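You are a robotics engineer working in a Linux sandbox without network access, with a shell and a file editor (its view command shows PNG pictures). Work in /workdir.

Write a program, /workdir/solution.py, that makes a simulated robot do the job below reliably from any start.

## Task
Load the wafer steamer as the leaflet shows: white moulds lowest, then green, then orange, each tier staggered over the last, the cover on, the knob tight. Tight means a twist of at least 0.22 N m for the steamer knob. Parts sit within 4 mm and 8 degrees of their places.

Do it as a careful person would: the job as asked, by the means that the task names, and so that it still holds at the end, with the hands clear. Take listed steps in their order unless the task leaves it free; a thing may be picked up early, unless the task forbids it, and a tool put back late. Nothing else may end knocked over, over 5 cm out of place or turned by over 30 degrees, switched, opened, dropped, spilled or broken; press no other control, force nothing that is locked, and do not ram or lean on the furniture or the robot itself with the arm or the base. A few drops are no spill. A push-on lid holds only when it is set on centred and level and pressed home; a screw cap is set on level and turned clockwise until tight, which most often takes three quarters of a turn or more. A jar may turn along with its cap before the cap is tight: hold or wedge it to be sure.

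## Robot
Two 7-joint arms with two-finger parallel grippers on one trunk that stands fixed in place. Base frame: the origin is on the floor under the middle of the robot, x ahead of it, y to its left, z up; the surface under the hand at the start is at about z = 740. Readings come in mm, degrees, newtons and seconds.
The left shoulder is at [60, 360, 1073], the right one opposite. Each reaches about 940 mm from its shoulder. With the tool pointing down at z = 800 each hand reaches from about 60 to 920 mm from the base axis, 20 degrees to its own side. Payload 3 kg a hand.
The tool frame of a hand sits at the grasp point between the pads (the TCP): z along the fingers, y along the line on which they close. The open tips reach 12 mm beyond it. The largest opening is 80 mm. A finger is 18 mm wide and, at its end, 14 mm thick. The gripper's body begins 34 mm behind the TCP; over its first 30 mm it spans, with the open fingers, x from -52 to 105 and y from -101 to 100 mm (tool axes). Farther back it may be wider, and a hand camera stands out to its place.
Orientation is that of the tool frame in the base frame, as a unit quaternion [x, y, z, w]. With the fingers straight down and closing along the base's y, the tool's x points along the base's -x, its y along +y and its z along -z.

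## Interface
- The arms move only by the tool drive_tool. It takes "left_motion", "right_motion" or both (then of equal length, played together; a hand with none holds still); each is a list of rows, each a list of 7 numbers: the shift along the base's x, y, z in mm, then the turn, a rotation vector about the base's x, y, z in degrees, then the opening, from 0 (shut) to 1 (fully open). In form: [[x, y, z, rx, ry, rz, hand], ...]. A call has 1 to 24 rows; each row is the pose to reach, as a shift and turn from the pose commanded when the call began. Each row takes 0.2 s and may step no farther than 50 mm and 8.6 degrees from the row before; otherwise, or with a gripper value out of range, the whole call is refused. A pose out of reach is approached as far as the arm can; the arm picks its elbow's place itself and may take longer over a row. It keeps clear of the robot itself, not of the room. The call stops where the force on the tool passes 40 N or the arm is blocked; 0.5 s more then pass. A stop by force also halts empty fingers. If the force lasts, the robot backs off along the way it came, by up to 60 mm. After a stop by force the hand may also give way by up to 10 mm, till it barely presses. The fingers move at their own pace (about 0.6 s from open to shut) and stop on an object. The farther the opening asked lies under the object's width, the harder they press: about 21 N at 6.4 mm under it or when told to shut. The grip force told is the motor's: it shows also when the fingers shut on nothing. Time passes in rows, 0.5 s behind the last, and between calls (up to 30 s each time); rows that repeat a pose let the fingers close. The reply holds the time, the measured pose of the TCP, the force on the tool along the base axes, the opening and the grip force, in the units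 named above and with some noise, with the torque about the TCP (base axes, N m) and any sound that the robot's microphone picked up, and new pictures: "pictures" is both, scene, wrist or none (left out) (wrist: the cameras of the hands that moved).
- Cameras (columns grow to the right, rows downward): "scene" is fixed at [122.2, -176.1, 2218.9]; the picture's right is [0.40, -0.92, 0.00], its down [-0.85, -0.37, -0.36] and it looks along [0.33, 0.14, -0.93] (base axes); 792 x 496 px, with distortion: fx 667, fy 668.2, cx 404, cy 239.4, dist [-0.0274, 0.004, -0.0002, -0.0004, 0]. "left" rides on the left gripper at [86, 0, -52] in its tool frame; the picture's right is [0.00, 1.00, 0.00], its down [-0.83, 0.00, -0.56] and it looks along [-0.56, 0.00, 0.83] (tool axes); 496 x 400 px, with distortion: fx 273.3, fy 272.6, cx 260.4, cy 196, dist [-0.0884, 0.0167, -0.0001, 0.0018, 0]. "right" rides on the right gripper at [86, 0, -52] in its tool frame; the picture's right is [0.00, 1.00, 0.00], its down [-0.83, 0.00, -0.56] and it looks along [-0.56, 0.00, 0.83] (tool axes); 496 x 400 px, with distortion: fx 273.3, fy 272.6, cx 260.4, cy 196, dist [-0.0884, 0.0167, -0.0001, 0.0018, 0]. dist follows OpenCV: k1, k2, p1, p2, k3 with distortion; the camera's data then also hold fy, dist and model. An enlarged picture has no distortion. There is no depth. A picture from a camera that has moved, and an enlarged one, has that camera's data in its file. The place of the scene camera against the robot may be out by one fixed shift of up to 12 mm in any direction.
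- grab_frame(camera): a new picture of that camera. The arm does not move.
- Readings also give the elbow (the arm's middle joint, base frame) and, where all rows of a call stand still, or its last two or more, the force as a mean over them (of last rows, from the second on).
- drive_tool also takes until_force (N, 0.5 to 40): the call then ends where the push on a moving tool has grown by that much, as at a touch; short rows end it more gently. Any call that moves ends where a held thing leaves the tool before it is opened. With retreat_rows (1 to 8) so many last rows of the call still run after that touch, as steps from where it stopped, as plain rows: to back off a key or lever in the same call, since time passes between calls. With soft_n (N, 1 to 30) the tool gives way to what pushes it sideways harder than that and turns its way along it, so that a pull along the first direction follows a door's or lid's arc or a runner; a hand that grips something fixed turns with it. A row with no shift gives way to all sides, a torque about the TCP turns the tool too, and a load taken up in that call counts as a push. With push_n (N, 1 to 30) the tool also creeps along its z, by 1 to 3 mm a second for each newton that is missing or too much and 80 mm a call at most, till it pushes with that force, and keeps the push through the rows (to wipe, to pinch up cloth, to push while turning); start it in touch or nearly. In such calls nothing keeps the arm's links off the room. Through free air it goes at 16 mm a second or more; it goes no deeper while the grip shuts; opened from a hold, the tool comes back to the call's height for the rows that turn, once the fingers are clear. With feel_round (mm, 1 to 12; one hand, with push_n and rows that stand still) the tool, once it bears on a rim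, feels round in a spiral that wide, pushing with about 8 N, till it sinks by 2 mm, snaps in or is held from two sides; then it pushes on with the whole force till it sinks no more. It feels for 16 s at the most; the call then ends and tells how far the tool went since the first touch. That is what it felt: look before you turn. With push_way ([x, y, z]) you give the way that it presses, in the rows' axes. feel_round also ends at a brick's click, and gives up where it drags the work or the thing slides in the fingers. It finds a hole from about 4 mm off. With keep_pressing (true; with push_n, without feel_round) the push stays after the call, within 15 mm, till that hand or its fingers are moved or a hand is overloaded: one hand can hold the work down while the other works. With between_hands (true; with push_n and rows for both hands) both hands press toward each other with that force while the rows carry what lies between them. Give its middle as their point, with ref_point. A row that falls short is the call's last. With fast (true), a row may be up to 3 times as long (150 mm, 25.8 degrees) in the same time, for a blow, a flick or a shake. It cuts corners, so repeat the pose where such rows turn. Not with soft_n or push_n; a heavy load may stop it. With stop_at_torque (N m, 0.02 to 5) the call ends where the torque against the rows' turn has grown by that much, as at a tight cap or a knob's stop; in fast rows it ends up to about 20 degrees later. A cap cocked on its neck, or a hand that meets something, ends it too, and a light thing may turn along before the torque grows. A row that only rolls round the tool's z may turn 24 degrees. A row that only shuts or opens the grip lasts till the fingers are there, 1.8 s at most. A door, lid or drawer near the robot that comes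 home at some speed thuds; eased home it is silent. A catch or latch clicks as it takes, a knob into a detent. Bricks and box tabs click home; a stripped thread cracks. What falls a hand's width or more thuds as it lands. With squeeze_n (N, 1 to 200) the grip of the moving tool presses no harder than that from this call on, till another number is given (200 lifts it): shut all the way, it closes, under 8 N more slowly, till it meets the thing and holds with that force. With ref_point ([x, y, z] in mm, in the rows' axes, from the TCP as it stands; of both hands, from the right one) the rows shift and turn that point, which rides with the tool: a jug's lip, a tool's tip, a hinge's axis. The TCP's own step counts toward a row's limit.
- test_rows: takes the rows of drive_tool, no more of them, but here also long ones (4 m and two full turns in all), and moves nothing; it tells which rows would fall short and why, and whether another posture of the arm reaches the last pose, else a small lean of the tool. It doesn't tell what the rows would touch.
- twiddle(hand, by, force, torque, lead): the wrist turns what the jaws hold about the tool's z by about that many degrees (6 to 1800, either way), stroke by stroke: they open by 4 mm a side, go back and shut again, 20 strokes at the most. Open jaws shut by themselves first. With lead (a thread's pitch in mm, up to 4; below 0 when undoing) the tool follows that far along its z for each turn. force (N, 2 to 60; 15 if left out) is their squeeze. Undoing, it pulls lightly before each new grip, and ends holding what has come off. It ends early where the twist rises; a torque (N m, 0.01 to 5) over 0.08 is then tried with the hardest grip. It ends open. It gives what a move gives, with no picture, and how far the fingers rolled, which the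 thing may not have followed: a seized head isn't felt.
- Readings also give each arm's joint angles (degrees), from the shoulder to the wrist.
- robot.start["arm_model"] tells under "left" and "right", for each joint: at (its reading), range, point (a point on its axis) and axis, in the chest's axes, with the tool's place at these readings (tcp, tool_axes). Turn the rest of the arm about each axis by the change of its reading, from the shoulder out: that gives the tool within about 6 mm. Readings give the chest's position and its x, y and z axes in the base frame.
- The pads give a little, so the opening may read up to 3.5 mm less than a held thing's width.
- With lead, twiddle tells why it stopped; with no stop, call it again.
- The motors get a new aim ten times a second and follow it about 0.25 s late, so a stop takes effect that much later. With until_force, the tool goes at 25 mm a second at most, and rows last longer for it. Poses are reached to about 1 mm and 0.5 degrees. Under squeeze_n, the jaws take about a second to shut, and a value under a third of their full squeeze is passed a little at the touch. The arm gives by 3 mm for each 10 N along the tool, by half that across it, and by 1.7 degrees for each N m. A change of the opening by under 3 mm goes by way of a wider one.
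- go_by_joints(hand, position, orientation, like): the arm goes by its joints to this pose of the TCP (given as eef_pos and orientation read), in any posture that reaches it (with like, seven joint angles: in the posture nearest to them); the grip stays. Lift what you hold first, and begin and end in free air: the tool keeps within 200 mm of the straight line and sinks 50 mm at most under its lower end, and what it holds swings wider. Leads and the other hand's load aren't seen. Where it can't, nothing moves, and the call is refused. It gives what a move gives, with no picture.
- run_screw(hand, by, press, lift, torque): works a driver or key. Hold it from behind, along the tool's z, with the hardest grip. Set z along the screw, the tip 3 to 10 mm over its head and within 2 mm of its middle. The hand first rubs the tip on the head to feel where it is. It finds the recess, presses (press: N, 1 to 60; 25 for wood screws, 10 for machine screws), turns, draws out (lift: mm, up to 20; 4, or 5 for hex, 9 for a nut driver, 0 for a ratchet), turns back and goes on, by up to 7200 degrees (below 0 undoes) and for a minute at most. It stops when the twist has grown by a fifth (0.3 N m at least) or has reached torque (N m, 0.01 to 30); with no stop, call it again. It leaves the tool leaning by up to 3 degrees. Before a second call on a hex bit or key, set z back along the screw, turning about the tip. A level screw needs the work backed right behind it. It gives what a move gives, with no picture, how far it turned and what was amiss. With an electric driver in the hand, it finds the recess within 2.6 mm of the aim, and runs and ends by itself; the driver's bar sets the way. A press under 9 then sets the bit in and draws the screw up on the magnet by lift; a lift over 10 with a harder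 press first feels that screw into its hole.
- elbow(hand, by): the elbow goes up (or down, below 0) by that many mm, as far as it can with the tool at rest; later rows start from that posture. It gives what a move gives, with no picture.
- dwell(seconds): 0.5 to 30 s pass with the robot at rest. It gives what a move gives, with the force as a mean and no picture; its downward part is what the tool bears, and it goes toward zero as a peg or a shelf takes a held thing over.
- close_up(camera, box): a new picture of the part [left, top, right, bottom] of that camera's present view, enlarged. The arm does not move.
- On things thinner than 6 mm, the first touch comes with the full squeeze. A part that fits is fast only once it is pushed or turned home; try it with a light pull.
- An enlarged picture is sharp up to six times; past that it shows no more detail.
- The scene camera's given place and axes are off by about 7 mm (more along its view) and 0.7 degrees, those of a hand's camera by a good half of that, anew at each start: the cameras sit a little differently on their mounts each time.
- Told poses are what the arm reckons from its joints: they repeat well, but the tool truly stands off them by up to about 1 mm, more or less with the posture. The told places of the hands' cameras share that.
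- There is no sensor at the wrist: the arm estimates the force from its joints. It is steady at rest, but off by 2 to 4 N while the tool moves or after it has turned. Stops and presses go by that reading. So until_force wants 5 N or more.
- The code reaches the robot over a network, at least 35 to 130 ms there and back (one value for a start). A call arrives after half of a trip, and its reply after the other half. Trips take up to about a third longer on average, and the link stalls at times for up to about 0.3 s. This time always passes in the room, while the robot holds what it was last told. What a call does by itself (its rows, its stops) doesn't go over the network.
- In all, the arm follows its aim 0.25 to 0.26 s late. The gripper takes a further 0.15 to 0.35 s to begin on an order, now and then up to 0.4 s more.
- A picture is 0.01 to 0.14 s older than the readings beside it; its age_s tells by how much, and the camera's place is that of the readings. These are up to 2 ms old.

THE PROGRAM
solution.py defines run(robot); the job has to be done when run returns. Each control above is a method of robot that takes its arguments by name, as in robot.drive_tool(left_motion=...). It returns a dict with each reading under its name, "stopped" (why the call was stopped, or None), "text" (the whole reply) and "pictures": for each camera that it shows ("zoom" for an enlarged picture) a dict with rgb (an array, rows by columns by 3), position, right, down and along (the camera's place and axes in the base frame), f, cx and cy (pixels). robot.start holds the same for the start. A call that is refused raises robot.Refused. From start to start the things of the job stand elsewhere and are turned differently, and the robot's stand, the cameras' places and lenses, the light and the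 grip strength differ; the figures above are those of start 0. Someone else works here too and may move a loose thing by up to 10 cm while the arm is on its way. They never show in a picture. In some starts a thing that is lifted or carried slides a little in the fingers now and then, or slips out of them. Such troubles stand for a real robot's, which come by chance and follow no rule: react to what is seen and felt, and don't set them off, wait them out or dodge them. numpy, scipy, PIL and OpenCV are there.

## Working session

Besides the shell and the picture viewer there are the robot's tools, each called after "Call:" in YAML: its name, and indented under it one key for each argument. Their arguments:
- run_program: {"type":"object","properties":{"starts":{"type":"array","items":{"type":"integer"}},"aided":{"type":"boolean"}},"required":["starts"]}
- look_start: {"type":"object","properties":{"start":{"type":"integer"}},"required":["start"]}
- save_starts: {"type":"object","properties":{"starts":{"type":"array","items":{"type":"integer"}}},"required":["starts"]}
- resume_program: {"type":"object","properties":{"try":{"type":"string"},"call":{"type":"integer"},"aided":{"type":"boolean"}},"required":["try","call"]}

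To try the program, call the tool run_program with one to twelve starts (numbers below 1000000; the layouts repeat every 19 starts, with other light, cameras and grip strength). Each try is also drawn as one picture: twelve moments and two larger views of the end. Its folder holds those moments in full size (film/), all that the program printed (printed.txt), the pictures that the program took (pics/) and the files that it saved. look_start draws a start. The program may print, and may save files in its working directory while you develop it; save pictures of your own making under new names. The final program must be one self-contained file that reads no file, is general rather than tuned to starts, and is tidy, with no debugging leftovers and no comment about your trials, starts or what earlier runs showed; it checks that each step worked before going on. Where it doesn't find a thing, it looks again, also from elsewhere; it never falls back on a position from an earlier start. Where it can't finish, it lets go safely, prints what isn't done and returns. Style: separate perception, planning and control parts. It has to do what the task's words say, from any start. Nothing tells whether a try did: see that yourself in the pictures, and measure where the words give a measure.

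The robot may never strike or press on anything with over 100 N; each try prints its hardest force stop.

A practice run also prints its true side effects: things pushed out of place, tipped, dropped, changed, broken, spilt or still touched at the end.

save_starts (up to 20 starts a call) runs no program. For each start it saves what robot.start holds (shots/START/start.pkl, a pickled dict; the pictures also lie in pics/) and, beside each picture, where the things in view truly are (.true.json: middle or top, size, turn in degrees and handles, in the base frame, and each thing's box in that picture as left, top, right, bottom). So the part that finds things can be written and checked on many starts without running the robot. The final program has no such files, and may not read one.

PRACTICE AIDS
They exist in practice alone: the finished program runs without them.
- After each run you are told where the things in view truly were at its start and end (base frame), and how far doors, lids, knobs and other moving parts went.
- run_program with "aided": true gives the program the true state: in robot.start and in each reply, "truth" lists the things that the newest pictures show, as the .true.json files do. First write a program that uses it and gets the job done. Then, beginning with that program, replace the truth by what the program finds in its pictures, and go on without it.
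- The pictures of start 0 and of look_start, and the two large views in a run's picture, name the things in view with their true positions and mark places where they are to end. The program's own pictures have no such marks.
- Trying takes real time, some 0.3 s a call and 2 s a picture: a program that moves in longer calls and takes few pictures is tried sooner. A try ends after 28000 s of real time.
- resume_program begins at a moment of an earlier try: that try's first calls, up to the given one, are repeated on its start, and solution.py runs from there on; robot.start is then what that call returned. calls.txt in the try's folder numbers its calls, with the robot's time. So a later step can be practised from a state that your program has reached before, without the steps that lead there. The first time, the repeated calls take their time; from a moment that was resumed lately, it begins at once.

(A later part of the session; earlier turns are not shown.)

```bash
cd /workdir && cat src/0_head.py src/2_*.py
```

```text
"""Load the wafer steamer: three staggered tiers of moulds, the cover, the knob.

Lengths are in mm, angles in degrees, forces in N. A part's own frame has its origin
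in the middle of its underside, with z up.
"""
import contextlib
import copy
import functools
import itertools
from dataclasses import dataclass, field, replace

import cv2
import numpy as np
from scipy import ndimage
from scipy.optimize import least_squares
from scipy.spatial.transform import Rotation

# =====================================================================================
# Geometry of the parts and of the hand
# =====================================================================================

NOMINAL_TABLE_Z = 740.0
TIER_COLOURS = ("white", "green", "orange")
UP = np.array([0.0, 0.0, 1.0])

COLLAR_TOP, HEX_TOP, ROD_TOP = 18.0, 110.0, 140.0
HEX_RADIUS, THREAD_RADIUS, TIP_RADIUS, THREAD_PITCH = 5.75, 4.0, 3.0, 1.25
SEAT_DISTANCE, LOBE_RADIUS, PLATE_TOP, SEAT_RING_TOP = 50.0, 33.0, 3.0, 7.0
TIER_HEIGHT, HUB_RADIUS, BORE_RADIUS = 32.0, 12.0, 6.1
COVER_SEAT, KNOB_SEAT, KNOB_START = 108.0, 130.0, 137.5     # heights of their undersides
FILLING_RADIUS, FILLING_TOP = 22.8, 17.3
TIGHT_TWIST = 0.22                                          # N m


def about_z(angle):
    return Rotation.from_rotvec(np.multiply.outer(angle, UP), degrees=True).as_matrix()


def about_y(angle):
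    return Rotation.from_rotvec(np.multiply.outer(angle, [0.0, 1.0, 0.0]), degrees=True).as_matrix()


def heading(angle):
    """Level unit vector(s) at this angle from the x axis."""
    angle = np.radians(angle)
    return np.stack([np.cos(angle), np.sin(angle), np.zeros_like(angle)], axis=-1)


def bearing(vector):
    return float(np.degrees(np.arctan2(vector[1], vector[0])))


def wrap(angle, period=360.0):
    return (angle + period / 2) % period - period / 2


def level_distance(a, b):
    return np.linalg.norm(np.asarray(a)[..., :2] - np.asarray(b)[..., :2], axis=-1)


def at_height(point, z):
    return np.array([point[0], point[1], z], float)


def circle(radius, z, count=48, centre=(0, 0, 0), arc=(0, 360), hole=False):
    """An outline: rows of a point and of the direction that leads off the material."""
    out = heading(arc[0] + (np.arange(count) + 0.5) * (arc[1] - arc[0]) / count)
    return np.hstack([centre + radius * out + z * UP, -out if hole else out])


def hexagon(radius, z, hole=False):
    """Outline of a hexagon with a corner on the x axis."""
    side = np.repeat(np.arange(6) * 60.0, 6)
    share = np.tile(np.linspace(0.1, 0.9, 6), 6)[:, None]
    points = radius * ((1 - share) * heading(side) + share * heading(side + 60)) + z * UP
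    return np.hstack([points, heading(side + (210 if hole else 30))])


def knob_outline(z):
    angle = np.arange(0.0, 360.0, 5.0)
    radius = 16.8 + 1.2 * np.cos(np.radians(6 * angle))
    lean = np.degrees(np.arctan2(7.2 * np.sin(np.radians(6 * angle)), radius))
    return np.hstack([radius[:, None] * heading(angle) + z * UP, heading(angle + lean)])


def lobe_outline(angle, filled=False):
    centre = SEAT_DISTANCE * heading(angle)
    if filled:
        return circle(LOBE_RADIUS, PLATE_TOP, 28, centre, (angle - 82, angle + 82))
    holes = [circle(2.8, PLATE_TOP, 8, centre + 14 * heading(angle + 30 + 60 * k), hole=True) for k in range(6)]
    return np.vstack([circle(LOBE_RADIUS, PLATE_TOP, 40, centre, (angle - 130, angle + 130)), *holes])


def cylinder(radius, bottom, top, centre=(0, 0, 0)):
    """Points on the side and the top of an upright cylinder."""
    step = min(radius, 10.0)
    rings = [(radius, z) for z in np.arange(top, bottom - 0.1, -step)] + [(radius, bottom)]
    rings += [(r, top) for r in np.arange(radius - 14, 0, -14)]
    return np.vstack([circle(r, z, max(8, int(0.7 * r)), centre)[:, :3] for r, z in rings])


@dataclass(frozen=True, eq=False)
class Kind:
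    """The shape of one kind of part, and where the pads take it."""
    name: str
    radius: float
    height: float
    disc: tuple             # radius and height of the circle by which it is spotted
    outline: np.ndarray     # edges that stand out against the table
    solids: tuple
    symmetry: float = 0.0   # the turn that leaves it the same; 0 if it is round
    grip_height: float = 0.0
    grip_width: float = 0.0
    opening: float = 0.0


LOBES = (0.0, 120.0, 240.0)
FOOT = Kind("foot", 68.0, ROD_TOP, (66.0, 5.0), circle(66.0, 5.0, 72),
            (cylinder(68, 0, 5), cylinder(HEX_RADIUS, 5, HEX_TOP), cylinder(THREAD_RADIUS, HEX_TOP, ROD_TOP)),
            symmetry=60.0, grip_height=50.0, grip_width=10.0, opening=40.0)
LEAF = Kind("leaf", 83.0, TIER_HEIGHT, (LOBE_RADIUS, PLATE_TOP),
            np.vstack([lobe_outline(a) for a in LOBES] + [hexagon(BORE_RADIUS, TIER_HEIGHT, hole=True)]),
            (cylinder(HUB_RADIUS, 0, TIER_HEIGHT),
             *(cylinder(LOBE_RADIUS, 0, SEAT_RING_TOP, SEAT_DISTANCE * heading(a)) for a in LOBES)),
            symmetry=120.0, grip_height=23.5, grip_width=24.0, opening=46.0)
MOULD = Kind("mould", 26.5, 18.0, (26.5, 18.0), circle(26.5, 18.0), (cylinder(26.5, 0, 18),),
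             grip_height=16.0, grip_width=53.0, opening=68.0)
COVER = Kind("cover", 86.0, 22.0, (85.0, 3.5),
             np.vstack([circle(85.0, 3.5, 72), circle(4.5, 21.3, 16, hole=True)]),
             (cylinder(86, 0, 4), cylinder(55, 4, 7), cylinder(13, 7, 22)),
             grip_height=20.0, grip_width=26.0, opening=48.0)
KNOB = Kind("knob", 18.0, 20.0, (16.8, 20.0), knob_outline(20.0), (cylinder(18, 0, 20),),
            symmetry=60.0, grip_height=13.0, grip_width=32.0, opening=52.0)

PAD_CENTRE = np.array([0.0, 0.0, 3.0])
CAMERA_MOUNT = np.array([86.0, 0.0, -52.0])
CAMERA_AXIS = np.array([-0.562, 0.0, 0.827])
FULL_OPENING = 80.0

# Balls round the wrist joint, the housing by which the forearm holds it from the inner side, and the last joint.
WRIST_RADII = np.array([75.0, 65.0, 75.0])
HOUSING_OFFSET = 65.0

# Boxes in the tool frame, each as its x, y and z range.
HAND_BOXES = np.array([
    [(-21, 21), (-104, 104), (-130, -34)],      # body
    [(-26, 26), (-60, 60), (-112, -62)],
    [(-32, 32), (-32, 32), (-112, -88)],        # flange
    [(-52, -20), (-26, 26), (-84, -44)],        # box on the back
    [(28, 58), (-6, 6), (-100, -76)],           # camera bar
    [(58, 85), (-6, 6), (-88, -66)],
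    [(76, 113), (-14, 14), (-82, -46)],         # camera
    [(-45, 45), (-45, 45), (-260, -110)],       # wrist
    [(0, 85), (0, 90), (-160, -110)],
], float)


def finger_boxes(opening):
    half = opening / 2
    return np.array([box for sign in (-1, 1) for box in (
        [(-9, 9), sorted((sign * half, sign * (half + 14))), (-8, 12)],
        [(-11, 11), sorted((sign * (half + 6), sign * (half + 27))), (-36, -8)])], float)


@dataclass(eq=False)
class Part:
    """A part and where it was seen."""
    kind: Kind
    position: np.ndarray
    yaw: float = 0.0
    tints: list = field(default_factory=list)
    lean: tuple = (0.0, 0.0, 0.0)       # a rotation vector, for a part that has fallen

    @classmethod
    def lying(cls, kind, position, rotation, tints):
        yaw = bearing(rotation[:, 0])
        lean = Rotation.from_matrix(rotation @ about_z(-yaw)).as_rotvec(degrees=True)
        return cls(kind, position, yaw, tints, tuple(lean))

    @property
    def fallen(self):
        return any(self.lean)

    @property
    def overturned(self):
        return self.rotation[2, 2] < 0.5

    @property
    def rotation(self):
        return Rotation.from_rotvec(self.lean, degrees=True).as_matrix() @ about_z(self.yaw)

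    @property
    def colour(self):
        return colour_name(self.tints) if self.tints else None

    @property
    def colour_in_doubt(self):
        return all(weight < 0.01 for _, _, weight in self.tints)

    @property
    def top(self):
        return self.position + self.kind.height * self.rotation[:, 2]

    @property
    def upright_position(self):
        """Where the part would stand if it were swung upright about its grip."""
        if self.rotation[2, 2] < -0.5:
            return self.top
        return self.position + self.kind.grip_height * (self.rotation[:, 2] - UP)

    @property
    def lobes(self):
        return self.position + SEAT_DISTANCE * heading(self.yaw + np.array(LOBES))

    @property
    def solids(self):
        return [self.position + solid @ self.rotation.T for solid in self.kind.solids]

    def is_at(self, position, yaw=None):
        turn = 0.0 if yaw is None else wrap(self.yaw - yaw, self.kind.symmetry)
        return (level_distance(self.position, position) < 3 and abs(self.position[2] - position[2]) < 3
                and np.linalg.norm(self.lean) < 4 and abs(turn) < 8)


@dataclass(frozen=True, eq=False)
class ToolPose:
    """A pose of the tool with the closing line level.

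    At yaw 0 the camera is on the robot's side; the yaw is not wrapped, so that it tells
    which way round the wrist has turned. A positive tilt raises the camera's side.
    """
    position: np.ndarray
    yaw: float = 0.0
    tilt: float = 0.0

    @property
    def rotation(self):
        return tool_rotation(self.yaw, self.tilt)

    def shifted(self, by):
        return replace(self, position=self.position + by)

    def raised(self, by):
        return self.shifted(by * UP)


def tool_rotation(yaw, tilt):
    return about_z(yaw) @ about_y(tilt) @ np.diag([-1.0, 1.0, -1.0])


def pose_with(tool_point, at, yaw, tilt):
    """The pose that brings a point of the tool frame to a place."""
    return ToolPose(at - tool_rotation(yaw, tilt) @ tool_point, yaw, tilt)


# =====================================================================================
# Planning
# =====================================================================================

class Steamer:
    """What is on the foot so far, and where the next parts belong."""

    def __init__(self, centre):
        self.centre = centre
        self.in_doubt = False   # it was last seen away from its known place, or not at all
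        self.hex_yaw = 0.0
        self.leaf_yaws = []
        self.filled = set()     # (tier, seat)
        self.covered = False
        self.knob_on = False

    def origin(self, table_z, height=0.0):
        return at_height(self.centre, table_z + height)

    def tier_origin(self, table_z, tier):
        return self.origin(table_z, COLLAR_TOP + tier * TIER_HEIGHT)

    def leaf_yaw(self, tier):
        return self.hex_yaw + 60.0 * tier

    @property
    def top_tier(self):
        return len(self.leaf_yaws) - 1

    @property
    def skew(self):
        """How far the top leaf is turned from the middle of its play on the rod."""
        return wrap(self.leaf_yaws[-1] - self.hex_yaw, 60.0) if self.leaf_yaws else 0.0

    def seat(self, table_z, tier, seat):
        offset = SEAT_DISTANCE * heading(self.leaf_yaws[tier] + LOBES[seat])
        return self.tier_origin(table_z, tier) + offset + PLATE_TOP * UP

    def built_up(self, tiers, centre):
        """The steamer as it will be at this place with so many tiers; one more stands for the cover."""
        steamer = Steamer(centre)
        steamer.leaf_yaws = [self.leaf_yaw(tier) for tier in range(min(tiers, len(TIER_COLOURS)))]
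        steamer.filled = set(itertools.product(range(len(steamer.leaf_yaws)), range(len(LOBES))))
        steamer.covered = tiers > len(TIER_COLOURS)
        return steamer

    def parts(self, table_z):
        parts = [Part(FOOT, self.origin(table_z))]
        parts += [Part(LEAF, self.tier_origin(table_z, t), yaw) for t, yaw in enumerate(self.leaf_yaws)]
        parts += [Part(MOULD, self.seat(table_z, *place)) for place in self.filled]
        if self.covered:
            parts.append(Part(COVER, self.origin(table_z, COVER_SEAT)))
        if self.knob_on:
            parts.append(Part(KNOB, self.origin(table_z, KNOB_START)))
        return parts

    def solids(self, table_z):
        return [solid for part in self.parts(table_z) for solid in part.solids]

    def leaf_outline(self, tier):
        return np.vstack([lobe_outline(angle, (tier, seat) in self.filled) for seat, angle in enumerate(LOBES)])

    def top_outline(self):
        """What shows from above of the topmost wide part, that part's height, and its turn unless it is round."""
        if self.covered:
            return circle(*COVER.disc, 72), COVER_SEAT, None
        if not self.leaf_yaws:
            return FOOT.outline, 0.0, None
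        return self.leaf_outline(self.top_tier), COLLAR_TOP + self.top_tier * TIER_HEIGHT, self.leaf_yaws[-1]

    def solids_above(self, table_z, z):
        """The steamer cut off below this height."""
        return [np.maximum(s, [-np.inf, -np.inf, z]) for s in self.solids(table_z) if s[:, 2].max() > z + 5]


class World:
    """The map of the table: loose parts, the steamer, and the tall things behind them."""

    def __init__(self):
        self.table_z = NOMINAL_TABLE_Z
        self.parts = []
        self.steamer = None
        self.table = np.zeros(TableGrid.cells.shape[:2], bool)
        self.backdrop = np.empty((0, 3))
        self.sides = (-np.inf, np.inf)
        self.failed_poses = []      # where the present step has gone wrong; its next try keeps off them
        self.leeway = 0.0           # what it may take off the margins of the joints (degrees) and the wrist (mm)

    def loose(self, kind, colour=None):
        return [p for p in self.parts if p.kind is kind and colour in (None, p.colour)]

    def neighbours(self, site):
        return [p for p in self.parts if p.kind is not FOOT and level_distance(p.position, site) < 200]

    def forget(self, part):
        self.parts = [other for other in self.parts if other is not part]

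    def note_parts(self, view, table_z):
        """Bring the map up to date with what a view shows."""
        if self.steamer and self.steamer.leaf_yaws:
            view = view.behind(self.steamer.solids(table_z))
        table, unseen = view.colours.table_mask(), list(self.parts)
        for part in detect_parts(view, table_z):
            same = [p for p in unseen if p.kind is part.kind
                    and level_distance(p.position, part.position) < 1.7 * part.kind.disc[0]]
            if same:
                unseen.remove(same[0])
                same[0].position, same[0].yaw = part.position, part.yaw
                same[0].tints += part.tints
            else:
                self.parts.append(part)
        for part in unseen:
            outline = part.kind.outline
            inside = part.position + (outline[:, :3] - 8 * outline[:, 3:]) @ part.rotation.T
            if (sample(table, view.project(inside)) * view.sees(inside)).mean() > 0.6:
                self.forget(part)
        self.forget_lookalikes()

    def forget_lookalikes(self):
        """Seen alone, a leaf's lobe looks like a white mould, and its hub like the knob."""
        for leaf in self.loose(LEAF):
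            for parts, spots, reach in ((self.loose(MOULD, "white"), leaf.lobes, 25),
                                        (self.loose(KNOB), leaf.position, 40)):
< truncated lines 379-523 >
...m(level_distance(p.position, poses[k].position) < 70 and abs(p.yaw - poses[k].yaw) < 35
                           for p in world.failed_poses)
            scores[k] = min(room, 14) / 5 + min(spare[k], 25) / 15 - max(35 - wrist_room, 0) / 10 - 1.5 * failures
    return scores


GRIP_TILTS = {
    FOOT: (44.0,),      # the rod passes between the palm and the camera
    LEAF: (44.0,),
    MOULD: (0.0, 10.0, -10.0, 20.0, -20.0),
    COVER: (0.0, 15.0, -15.0, 30.0),
    KNOB: (0.0,),
}
TABLE_TILTS = (0.0, 15.0, -15.0, -24.0, 30.0, 44.0)
TILT_LIMITS = (-30.0, 52.0)     # beyond them, the camera or the back of the hand comes close to the table


def tool_yaws(kinematics):
    return np.sign(kinematics.shoulder[1]) * np.arange(-210.0, 131.0, 10.0)


def pick_yaws(kinematics, part, goal_yaw=None):
    """The tool's yaws, shifted by a little so that some fit the part's flats, or its turn at the goal."""
    return tool_yaws(kinematics) + (wrap(part.yaw - (goal_yaw or 0.0), 10.0) if part.kind.symmetry else 0.0)


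def grip_pose(kind, position, yaw, tilt):
    """The pads on the part, with the fingertips' lowest corner equally high at any tilt."""
    dip = 9 * (np.cos(np.radians(tilt)) + abs(np.sin(np.radians(tilt))) - 1)
    return pose_with(PAD_CENTRE, position + (kind.grip_height + dip) * UP, yaw, tilt)


def grip_options(kinematics, world, kind, position, yaws, tilts, obstacles):
    """(score, pose) of the workable ways to hold a part that stands at this place."""
    poses = [grip_pose(kind, position, yaw, tilt) for tilt in tilts for yaw in yaws]
    scores = rate_poses(kinematics, world, poses, kind.opening, obstacles) if poses else []
    return [(score - abs(pose.tilt) / 50, pose) for score, pose in zip(scores, poses) if np.isfinite(score)]


def pick_options(kinematics, world, part, tilts, obstacles, goal_yaw=None):
    """(score, pose) of the workable ways to take a part; a six-sided one is best taken by its flats."""
    options = grip_options(kinematics, world, part.kind, part.position, pick_yaws(kinematics, part, goal_yaw),
                           tilts, obstacles)
    return [(score - 5 * (part.kind.symmetry == 60 and abs(wrap(pose.yaw - part.yaw, 60.0)) > 1), pose)
            for score, pose in options]


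def best_pose(options):
    return max(options, key=lambda option: option[0], default=(0, None))[1]


def plan_grip_on_rod(kinematics, world, kind, position):
    """A grip on a part that sits on the rod; or None."""
    return best_pose(grip_options(kinematics, world, kind, position, tool_yaws(kinematics), GRIP_TILTS[kind],
                                  world.obstacles(steamer_from=np.inf)))


@dataclass(frozen=True)
class Transfer:
    part: Part
    goal: np.ndarray
    score: float
    pick: ToolPose
    place: ToolPose


def plan_transfer(kinematics, world, part, goal, goal_yaw=None):
    """The best way for one arm to take a part and set it at the goal, or None."""
    kind, yaws = part.kind, tool_yaws(kinematics)
    if goal[2] < world.table_z + 8:
        tilts, steamer_from = TABLE_TILTS, None
    else:
        tilts, steamer_from = GRIP_TILTS[kind], goal[2] if kind is MOULD else np.inf
    places = grip_options(kinematics, world, kind, goal, yaws, tilts, world.obstacles(part, steamer_from))
    picks = pick_options(kinematics, world, part, {pose.tilt for _, pose in places}, world.obstacles(part), goal_yaw)
    transfers = [Transfer(part, goal, a + b - abs(place.yaw - pick.yaw) / 300, pick, place)
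                 for a, pick in picks for b, place in places if pick.tilt == place.tilt
                 and (goal_yaw is None or abs(wrap(place.yaw - pick.yaw + part.yaw - goal_yaw, kind.symmetry)) < 1)]
    return max(transfers, key=lambda t: t.score, default=None)


def spare_spots(world, part, near):
    """A few roomy places for a part, near a point and well apart from each other."""
    spots, room = world.free_spots(part)
    chosen = []
    for spot in spots[np.argsort(level_distance(spots, near) - 3 * np.minimum(room, 50))]:
        if len(chosen) < 8 and all(level_distance(spot, other) > 50 for other in chosen):
            chosen.append(spot)
    return chosen


def plan_relay(giver, taker, world, part, goal):
    """How `giver` brings the part to a spot from which `taker` can bring it to the goal, or None."""
    for spot in spare_spots(world, part, (giver.easy_spot + taker.easy_spot) / 2):
        if plan_transfer(taker, world, replace(part, position=spot), goal):
            if transfer := plan_transfer(giver, world, part, spot):
                return transfer
    return None


def resting_tilt(level_tilt):
    """The least lean at which a held part can be laid on the table, and the tool's tilt for that.

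    `level_tilt` is the tool's tilt that would hold the part upright.
    """
    tilts = [(abs(lean), wrap(level_tilt + lean)) for lean in (0.0, 90.0, -90.0, 180.0)]
    lean, tilt = next((lean, tilt) for lean, tilt in tilts if abs(tilt - np.clip(tilt, *TILT_LIMITS)) < 11)
    return lean, float(np.clip(tilt, *TILT_LIMITS))


def rescue_options(kinematics, world, part):
    """(score, pose) of the grips on a fallen part that close across its lean; best are those that can right it."""
    obstacles, options = world.obstacles(part), []
    for yaw, rise in itertools.product(pick_yaws(kinematics, part), (0.0, 6.0)):
        ahead, aside, up = part.rotation[:, 2] @ about_z(yaw)
        pitch, roll = np.degrees(np.arctan2([ahead, aside], [up, np.hypot(ahead, up)]))
        if abs(roll) < 11:
            tilts = {0.0, *TILT_LIMITS} if part.overturned else set(np.clip(pitch + TABLE_TILTS, *TILT_LIMITS))
            grips = grip_options(kinematics, world, part.kind, part.upright_position + rise * UP, [yaw], tilts,
                                 obstacles)
            options += [(score - abs(roll) / 4 - rise / 3 - resting_tilt(pose.tilt - pitch)[0] / 15, pose)
                        for score, pose in grips]
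    return options


def plan_put_aside(kinematics, world, load, pose):
    """A free spot for a held part and the tool's yaw there; or None.

    Unless the part comes upright, the hand must have room there to take it again from the other side.
    """
    lean, tilt = resting_tilt(load.tilt)
    tilts = {tilt, *TILT_LIMITS} if lean else {tilt}
    near, obstacles = (pose.position + kinematics.easy_spot) / 2, world.obstacles()
    for spot in spare_spots(world, load.part, near) + spare_spots(world, replace(load.part, kind=COVER), near):
        options = grip_options(kinematics, world, load.kind, spot, tool_yaws(kinematics), tilts, obstacles)
        scores = {p.yaw: [score for score, other in options if other.yaw == p.yaw] for _, p in options}
        yaws = [yaw for yaw in scores if len(scores[yaw]) == len(tilts) and (not lean or min(scores[yaw]) > 2)]
        if yaws:
            return spot, max(yaws, key=lambda yaw: min(scores[yaw]) - abs(yaw - pose.yaw) / 150)
    return None


def can_take(arms, world, part):
    return any(pick_options(kinematics, world, part, TABLE_TILTS, world.obstacles(part)) for kinematics in arms)


def plan_site(arms, world):
    """The place nearest to the foot's own at which every seat is within reach and no part is shut in."""
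    foot = world.steamer.centre
    arms = sorted(arms, key=lambda kinematics: level_distance(kinematics.shoulder, foot))
    shut_in = [part for part in world.neighbours(foot) if not can_take(arms, world, part)]

    def frees(site, part):
        return (level_distance(site, part.position) > FOOT.radius + part.kind.radius + 10
                and can_take(arms, world.with_steamer(Steamer(site)), part))

    def can_fill(site, tier, seat):
        steamer = world.steamer.built_up(tier + 1, site)
        steamer.filled.remove((tier, seat))
        goal = steamer.seat(world.table_z, tier, seat)
        obstacles = np.vstack(steamer.solids_above(world.table_z, goal[2]) + [world.backdrop])
        return any(len(grip_options(kinematics, world, MOULD, goal, tool_yaws(kinematics), GRIP_TILTS[MOULD],
                                    obstacles)) > 2 for kinematics in arms)

    for shift, aside in itertools.product((0, 30, 47, 80, 120, 170), (0, 50, -50, 90, -90) if shut_in else (0,)):
        site = foot + shift * heading(bearing(arms[0].shoulder - foot) + aside)
        if (all(frees(site, part) for part in shut_in)
                and all(can_fill(site, *place) for place in itertools.product(range(2), range(len(LOBES))))):
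            return site
    return foot


def parts_in_the_way(arms, world, site):
    """Loose parts that a steamer at this site would hem in before their turn."""
    hemmed = []
    for part in world.neighbours(site):
        tiers = {LEAF: 2, COVER: 3, KNOB: 4}.get(part.kind) or TIER_COLOURS.index(part.colour) + 1
        obstacles = np.vstack(world.steamer.built_up(tiers, site).solids(world.table_z) + [world.backdrop])
        ways = sum(score > 0 for kinematics in arms
                   for score, _ in pick_options(kinematics, world, part, GRIP_TILTS[part.kind], obstacles))
        if ways < 2 or level_distance(part.position, site) < LEAF.radius + part.kind.radius + 6:
            hemmed.append(part)
    return hemmed


def plan_view(kinematics, world, target, distance, tilts, near_yaw):
    """A pose whose camera looks at the target, from straight above if the tilt allows; or None."""
    poses = []
    for tilt, yaw in itertools.product(tilts, tool_yaws(kinematics)):
        sight = -UP if tilt >= 20 else tool_rotation(yaw, tilt) @ CAMERA_AXIS
        poses.append(pose_with(CAMERA_MOUNT, target - distance * sight, yaw, tilt))
    scores = rate_poses(kinematics, world, poses, FULL_OPENING, world.obstacles())
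    scores -= [abs(p.yaw - near_yaw) / 60 + tilts.index(p.tilt) for p in poses]
    return poses[np.argmax(scores)] if np.isfinite(scores.max()) else None


def plan_glance(kinematics, world, target, turn):
    """A pose whose camera looks across the table toward a target that may be out of reach; or None."""
    way = bearing(target - kinematics.easy_spot)
    poses = [ToolPose(target - distance * heading(way) + 220 * UP, way + turn) for distance in range(120, 520, 40)]
    scores = rate_poses(kinematics, world, poses, FULL_OPENING, world.obstacles())
    return next((pose for pose, score in zip(poses, scores)
                 if np.isfinite(score) and pose.position[1] * np.sign(kinematics.shoulder[1]) > -230), None)


def between(a, b, share):
    return ToolPose(a.position + (b.position - a.position) * share,
                    a.yaw + (b.yaw - a.yaw) * share, a.tilt + (b.tilt - a.tilt) * share)


def plan_track(kinematics, start, goal):
    """Closely spaced poses from start to goal, bowed toward easy reach where the straight line is not."""
    count = int(max(level_distance(start.position, goal.position) / 18,
                    np.hypot(goal.yaw - start.yaw, goal.tilt - start.tilt) / 9)) + 2
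    shares = np.linspace(0, 1, count)
    line = [between(start, goal, share) for share in shares]
    tracks = [[between(pose, ToolPose(at_height(kinematics.easy_spot, pose.position[2]), pose.yaw),
                       bow * np.sin(np.pi * share)) for pose, share in zip(line, shares)]
              for bow in (0.0, 0.15, 0.3, 0.5)]
    spare = kinematics.solve(sum(tracks, []))[0].reshape(len(tracks), count).min(axis=1)
    return tracks[np.argmax(np.minimum(spare, -3) - np.arange(len(tracks)))]


def plan_route(kinematics, start, goal, obstacles, load):
    """Corners of a route that keeps low and rises only where something is in the way."""
    lowest = min(start.position[2], goal.position[2])

    def is_clear(pose, wrist):
        if clearance(pose, FULL_OPENING, obstacles) < 18 or wrist_clearance(pose.position + wrist, obstacles) < 15:
            return False
        if load is None:
            return True
        underside = pose.position + load.underside(pose.rotation)
        beneath = obstacles[level_distance(obstacles, underside) < load.kind.radius + 20]
        return not (beneath[:, 2] > underside[2] - 14).any()

    poses, track = [], plan_track(kinematics, start, goal)
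    for planned, wrist in zip(track, kinematics.solve(track)[1]):
        pose = planned.raised(lowest - planned.position[2])
        while not is_clear(pose, wrist - planned.position):
            pose = pose.raised(12.0)
        poses.append(pose)
    heights = np.array([pose.position[2] for pose in poses])
    needed = ndimage.maximum_filter1d(heights, 3)
    needed[[0, -1]] = np.maximum(needed[[0, -1]], [start.position[2], goal.position[2]])
    index = np.arange(len(poses))
    ramped = (needed - 20.0 * np.abs(np.subtract.outer(index, index))).max(axis=1)
    return [pose.raised(rise) for pose, rise in zip(poses, ramped - heights)] + [goal]


def pace(corners, step, turn=7.5):
    """Poses along the corners, one for each row, starting and ending gently."""
    values = np.array([[*c.position, c.yaw, c.tilt] for c in corners])
    change = np.diff(values, axis=0)
    rows = np.maximum(np.linalg.norm(change[:, :3], axis=1) / step, np.linalg.norm(change[:, 3:], axis=1) / turn)
    marks = np.concatenate([[0], np.cumsum(rows + 1e-6)])
    if marks[-1] < 0.4:
        return [corners[-1]]
    speeds = np.array([0.3, 0.7] + [1.0] * max(0, int(np.ceil(marks[-1])) - 2) + [0.7, 0.3])
    stations = np.cumsum(speeds) / speeds.sum() * marks[-1]
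    paced = np.column_stack([np.interp(stations, marks, column) for column in values.T])
    return [ToolPose(row[:3], row[3], row[4]) for row in paced]


@dataclass(frozen=True, eq=False)
class Load:
    """A held part and its pose in the tool frame."""
    part: Part
    offset: np.ndarray
    rotation: np.ndarray

    @property
    def kind(self):
        return self.part.kind

    @property
    def tilt(self):
        """The tool's tilt that holds the part level."""
        return float(np.degrees(np.arctan2(self.rotation[0, 2], -self.rotation[2, 2])))

    def pose_for(self, position, tool_yaw, part_yaw=None):
        """The tool pose that stands the part level at this place, turned to `part_yaw` if given."""
        if part_yaw is not None:
            tool_yaw += wrap(part_yaw - bearing(tool_rotation(tool_yaw, self.tilt) @ self.rotation[:, 0]),
                             self.kind.symmetry)
        return pose_with(self.offset, position, tool_yaw, self.tilt)

    def underside(self, tool):
        """The way from a tool with this rotation to the part's lowest level, under its middle."""
        points = (self.offset + np.vstack(self.kind.solids) @ self.rotation.T) @ tool.T
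        return at_height(points.mean(axis=0), points[:, 2].min())

    def pose_on_table(self, spot, tool_yaw):
        """The tool pose that lays the part at this spot, as near to upright as the table allows."""
        tilt = resting_tilt(self.tilt)[1]
        return ToolPose(spot - self.underside(tool_rotation(tool_yaw, tilt)), tool_yaw, tilt)
```

```bash
cd /workdir && sed -n 120,275p src/2_planning.py
```

```text
        """Seen alone, a leaf's lobe looks like a white mould, and its hub like the knob."""
        for leaf in self.loose(LEAF):
            for parts, spots, reach in ((self.loose(MOULD, "white"), leaf.lobes, 25),
                                        (self.loose(KNOB), leaf.position, 40)):
                for part in parts:
                    if level_distance(part.position, spots).min() < reach:
                        self.forget(part)

    def note_table(self, views):
        """Find the table's extent; a big bite out of it is something tall, such as the leaflet."""
        cells = TableGrid.cells + self.table_z * UP
        for view in views:
            self.table |= sample(view.colours.table_mask() * view.clear, view.project(cells)) > 0.9
        labels, _ = ndimage.label(ndimage.binary_opening(self.table, iterations=3))
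        self.table = ndimage.binary_fill_holes(labels == 1 + np.argmax(np.bincount(labels.ravel(), minlength=2)[1:]))
        if not self.table.any():
            return
        self.sides = tuple(np.percentile(cells[self.table][:, 1], (1, 99)))
        hull = cv2.convexHull(cv2.findNonZero(self.table.astype(np.uint8)))
        hidden = (cv2.fillConvexPoly(np.zeros(self.table.shape, np.uint8), hull, 1) > 0) & ~self.table
        labels, _ = ndimage.label(ndimage.binary_opening(hidden, np.ones((9, 9))))
        tall = np.isin(labels, labels[ndimage.distance_transform_edt(labels) * TableGrid.STEP > 70])
        columns = np.flatnonzero(tall.any(axis=0))
        if len(columns):
            fronts = TableGrid.xs[tall[:, columns].argmax(axis=0)]
            ys = np.arange(TableGrid.ys[columns[0]] - 20, TableGrid.ys[columns[-1]] + 30, 20.0)
            self.backdrop = np.array([
                (np.interp(y, TableGrid.ys[columns], fronts) + back, y, self.table_z + z)
                for y in ys for z in np.arange(0, 281, 20) for back in np.arange(z / 2.1, 200, 40)])

    def obstacles(self, without=None, steamer_from=None):
        """Points on everything that stands on the table."""
        solids = [s for part in self.parts if part is not without and part.kind is not FOOT for s in part.solids]
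        if self.steamer:
            solids += self.steamer.solids_above(self.table_z, steamer_from or self.table_z - 5)
        return np.vstack(solids + [self.backdrop])

    def solids(self, without=()):
        loose = [s for part in self.parts if part not in without and part.kind is not FOOT for s in part.solids]
        return loose + self.steamer.solids(self.table_z)

    def supports(self, spot):
        """Points near this spot on which a falling part may have come to rest."""
        points = np.vstack(self.solids())
        return points[(level_distance(points, spot) < 170) & (points[:, 2] > self.table_z + 2)]

    def explains(self, sighting, slack):
        """Whether what looks like a fallen part lies within `slack` of a known one, or is the ring of a seat."""
        known = self.parts + self.steamer.parts(self.table_z)
        rings = [lobe + SEAT_RING_TOP * UP for leaf in known if leaf.kind is LEAF for lobe in leaf.lobes]
        return (any(part.kind is sighting.kind and np.linalg.norm(part.top - sighting.top) < slack for part in known)
                or any(np.linalg.norm(ring - sighting.top) < 7 for ring in rings))

    def with_steamer(self, steamer):
        world = copy.copy(self)
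        world.steamer = steamer
        return world

    def free_spots(self, part):
        """Places on the table with room for this part, and the room to spare."""
        room = ndimage.distance_transform_edt(self.table)[::10, ::10].ravel() * TableGrid.STEP - 20
        spots = (TableGrid.cells[::10, ::10] + self.table_z * UP).reshape(-1, 3)
        for other in self.parts:
            if other is not part:
                room = np.minimum(room, level_distance(spots, other.position) - other.kind.radius)
        beside_steamer = level_distance(spots, self.steamer.centre) - COVER.radius - max(part.kind.radius, 68)
        room = np.minimum(room - part.kind.radius, beside_steamer)
        return spots[room > 12], room[room > 12]


class Kinematics:
    """An arm's model, used to keep to postures well inside its reach and its joints' ranges."""

    def __init__(self, model, chest_position, chest_axes):
        chest = np.array(chest_axes, float)
        self.home = np.array(model["at"], float)
        self.points = np.array(model["point"]) @ chest + chest_position
        self.axes = np.array(model["axis"]) @ chest
        self.tcp = np.array(model["tcp"]) @ chest + chest_position
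        self.rotation = (np.array(model["tool_axes"]) @ chest).T
        self.low, self.high = (np.array(model["range"], float) + [12, -12]).T
        self.low[3:6] = 38, -115, 14      # elbow not straight, wrist not flipped
        self.high[4] = 115

    @property
    def shoulder(self):
        return self.points[0]

    @property
    def easy_spot(self):
        return self.shoulder * [1, 0.72, 1] + [470, 0, 0]

    def forward(self, angles):
        rotation, shift = Rotation.identity(len(angles)), np.zeros((len(angles), 3))
        points, axes = [], []
        for joint in range(7):
            points.append(rotation.apply(self.points[joint]) + shift)
            axes.append(rotation.apply(self.axes[joint]))
            turn = Rotation.from_rotvec(axes[-1] * (angles - self.home)[:, joint:joint + 1], degrees=True)
            rotation, shift = turn * rotation, turn.apply(shift - points[-1]) + points[-1]
        return (np.stack(points, axis=1), np.stack(axes, axis=1),
                rotation.apply(self.tcp) + shift, rotation.as_matrix() @ self.rotation)

    def solve(self, poses):
        """For each pose: the degrees to spare at the tightest joint, and the centres of the wrist's balls."""
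        positions, yaws, tilts = (np.array([getattr(p, name) for p in poses], float)
                                  for name in ("position", "yaw", "tilt"))
        angles = np.tile(self.home, (len(poses), 1))
        for progress in np.linspace(0.1, 2.5, 25):
            points, axes, tcp, rotation = self.forward(angles)
            share = np.interp(progress, (0, 1, 2.1), (0, 0.7, 1))       # a far pose is only reached once tilted
            wanted = tool_rotation(yaws * min(progress, 1.0), tilts * np.clip(progress - 1, 0, 1))
            error = np.hstack([(self.tcp + (positions - self.tcp) * share - tcp) / 300,
                               np.cross(rotation, wanted, axis=1).sum(axis=2) / 2])
            jacobian = np.concatenate([np.cross(axes, tcp[:, None] - points) / 300, axes], axis=2)
            pull = np.linalg.solve(jacobian.transpose(0, 2, 1) @ jacobian + 1e-3 * np.eye(6), error[..., None])
            angles += np.clip(np.degrees(jacobian @ pull)[..., 0], -25, 25)
        spare = np.minimum(angles - self.low, self.high - angles).min(axis=1)
        housing = points[:, 5] - HOUSING_OFFSET * np.sign(self.shoulder[1]) * axes[:, 5]
        wrists = np.stack([points[:, 5], housing, tcp - 210 * rotation[..., 2]], axis=1)
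        return np.where(np.linalg.norm(error, axis=1) < 0.003, spare, -90.0), wrists

    def reaches(self, pose):
        return self.solve([pose])[0][0] > 0


def clearance(pose, opening, obstacles):
    """Least distance from the hand at this pose to the obstacle points."""
    near = obstacles[level_distance(obstacles, pose.position) < 260]
    boxes = np.concatenate([HAND_BOXES, finger_boxes(opening)])
    local = ((near - pose.position) @ pose.rotation)[:, None]
    outside = np.maximum(np.maximum(boxes[..., 0] - local, local - boxes[..., 1]), 0)
    return np.sqrt((outside ** 2).sum(axis=-1).min(initial=1e4))


def wrist_clearance(wrist, obstacles):
    return (np.linalg.norm(obstacles[:, None] - wrist, axis=-1) - WRIST_RADII).min(initial=100.0)


def rate_poses(kinematics, world, poses, opening, obstacles):
    """How good each pose is for working at; minus infinity if it is out of reach or touches something."""
    spare, wrists = kinematics.solve(poses)
    scores = np.full(len(poses), -np.inf)
    for k in np.flatnonzero(spare > -world.leeway):
        if wrists[k, :, 1].min() < world.sides[0] - 20 or wrists[k, :, 1].max() > world.sides[1] + 20:
            continue
        room, wrist_room = clearance(poses[k], opening, obstacles), wrist_clearance(wrists[k], obstacles)
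        if room > 3 and wrist_room > 15 - world.leeway:
            failures = sum(level_distance(p.position, poses[k].position) < 70 and abs(p.yaw - poses[k].yaw) < 35
                           for p in world.failed_poses)
            scores[k] = min(room, 14) / 5 + min(spare[k], 25) / 15 - max(35 - wrist_room, 0) / 10 - 1.5 * failures
    return scores


GRIP_TILTS = {
    FOOT: (44.0,),      # the rod passes between the palm and the camera
```

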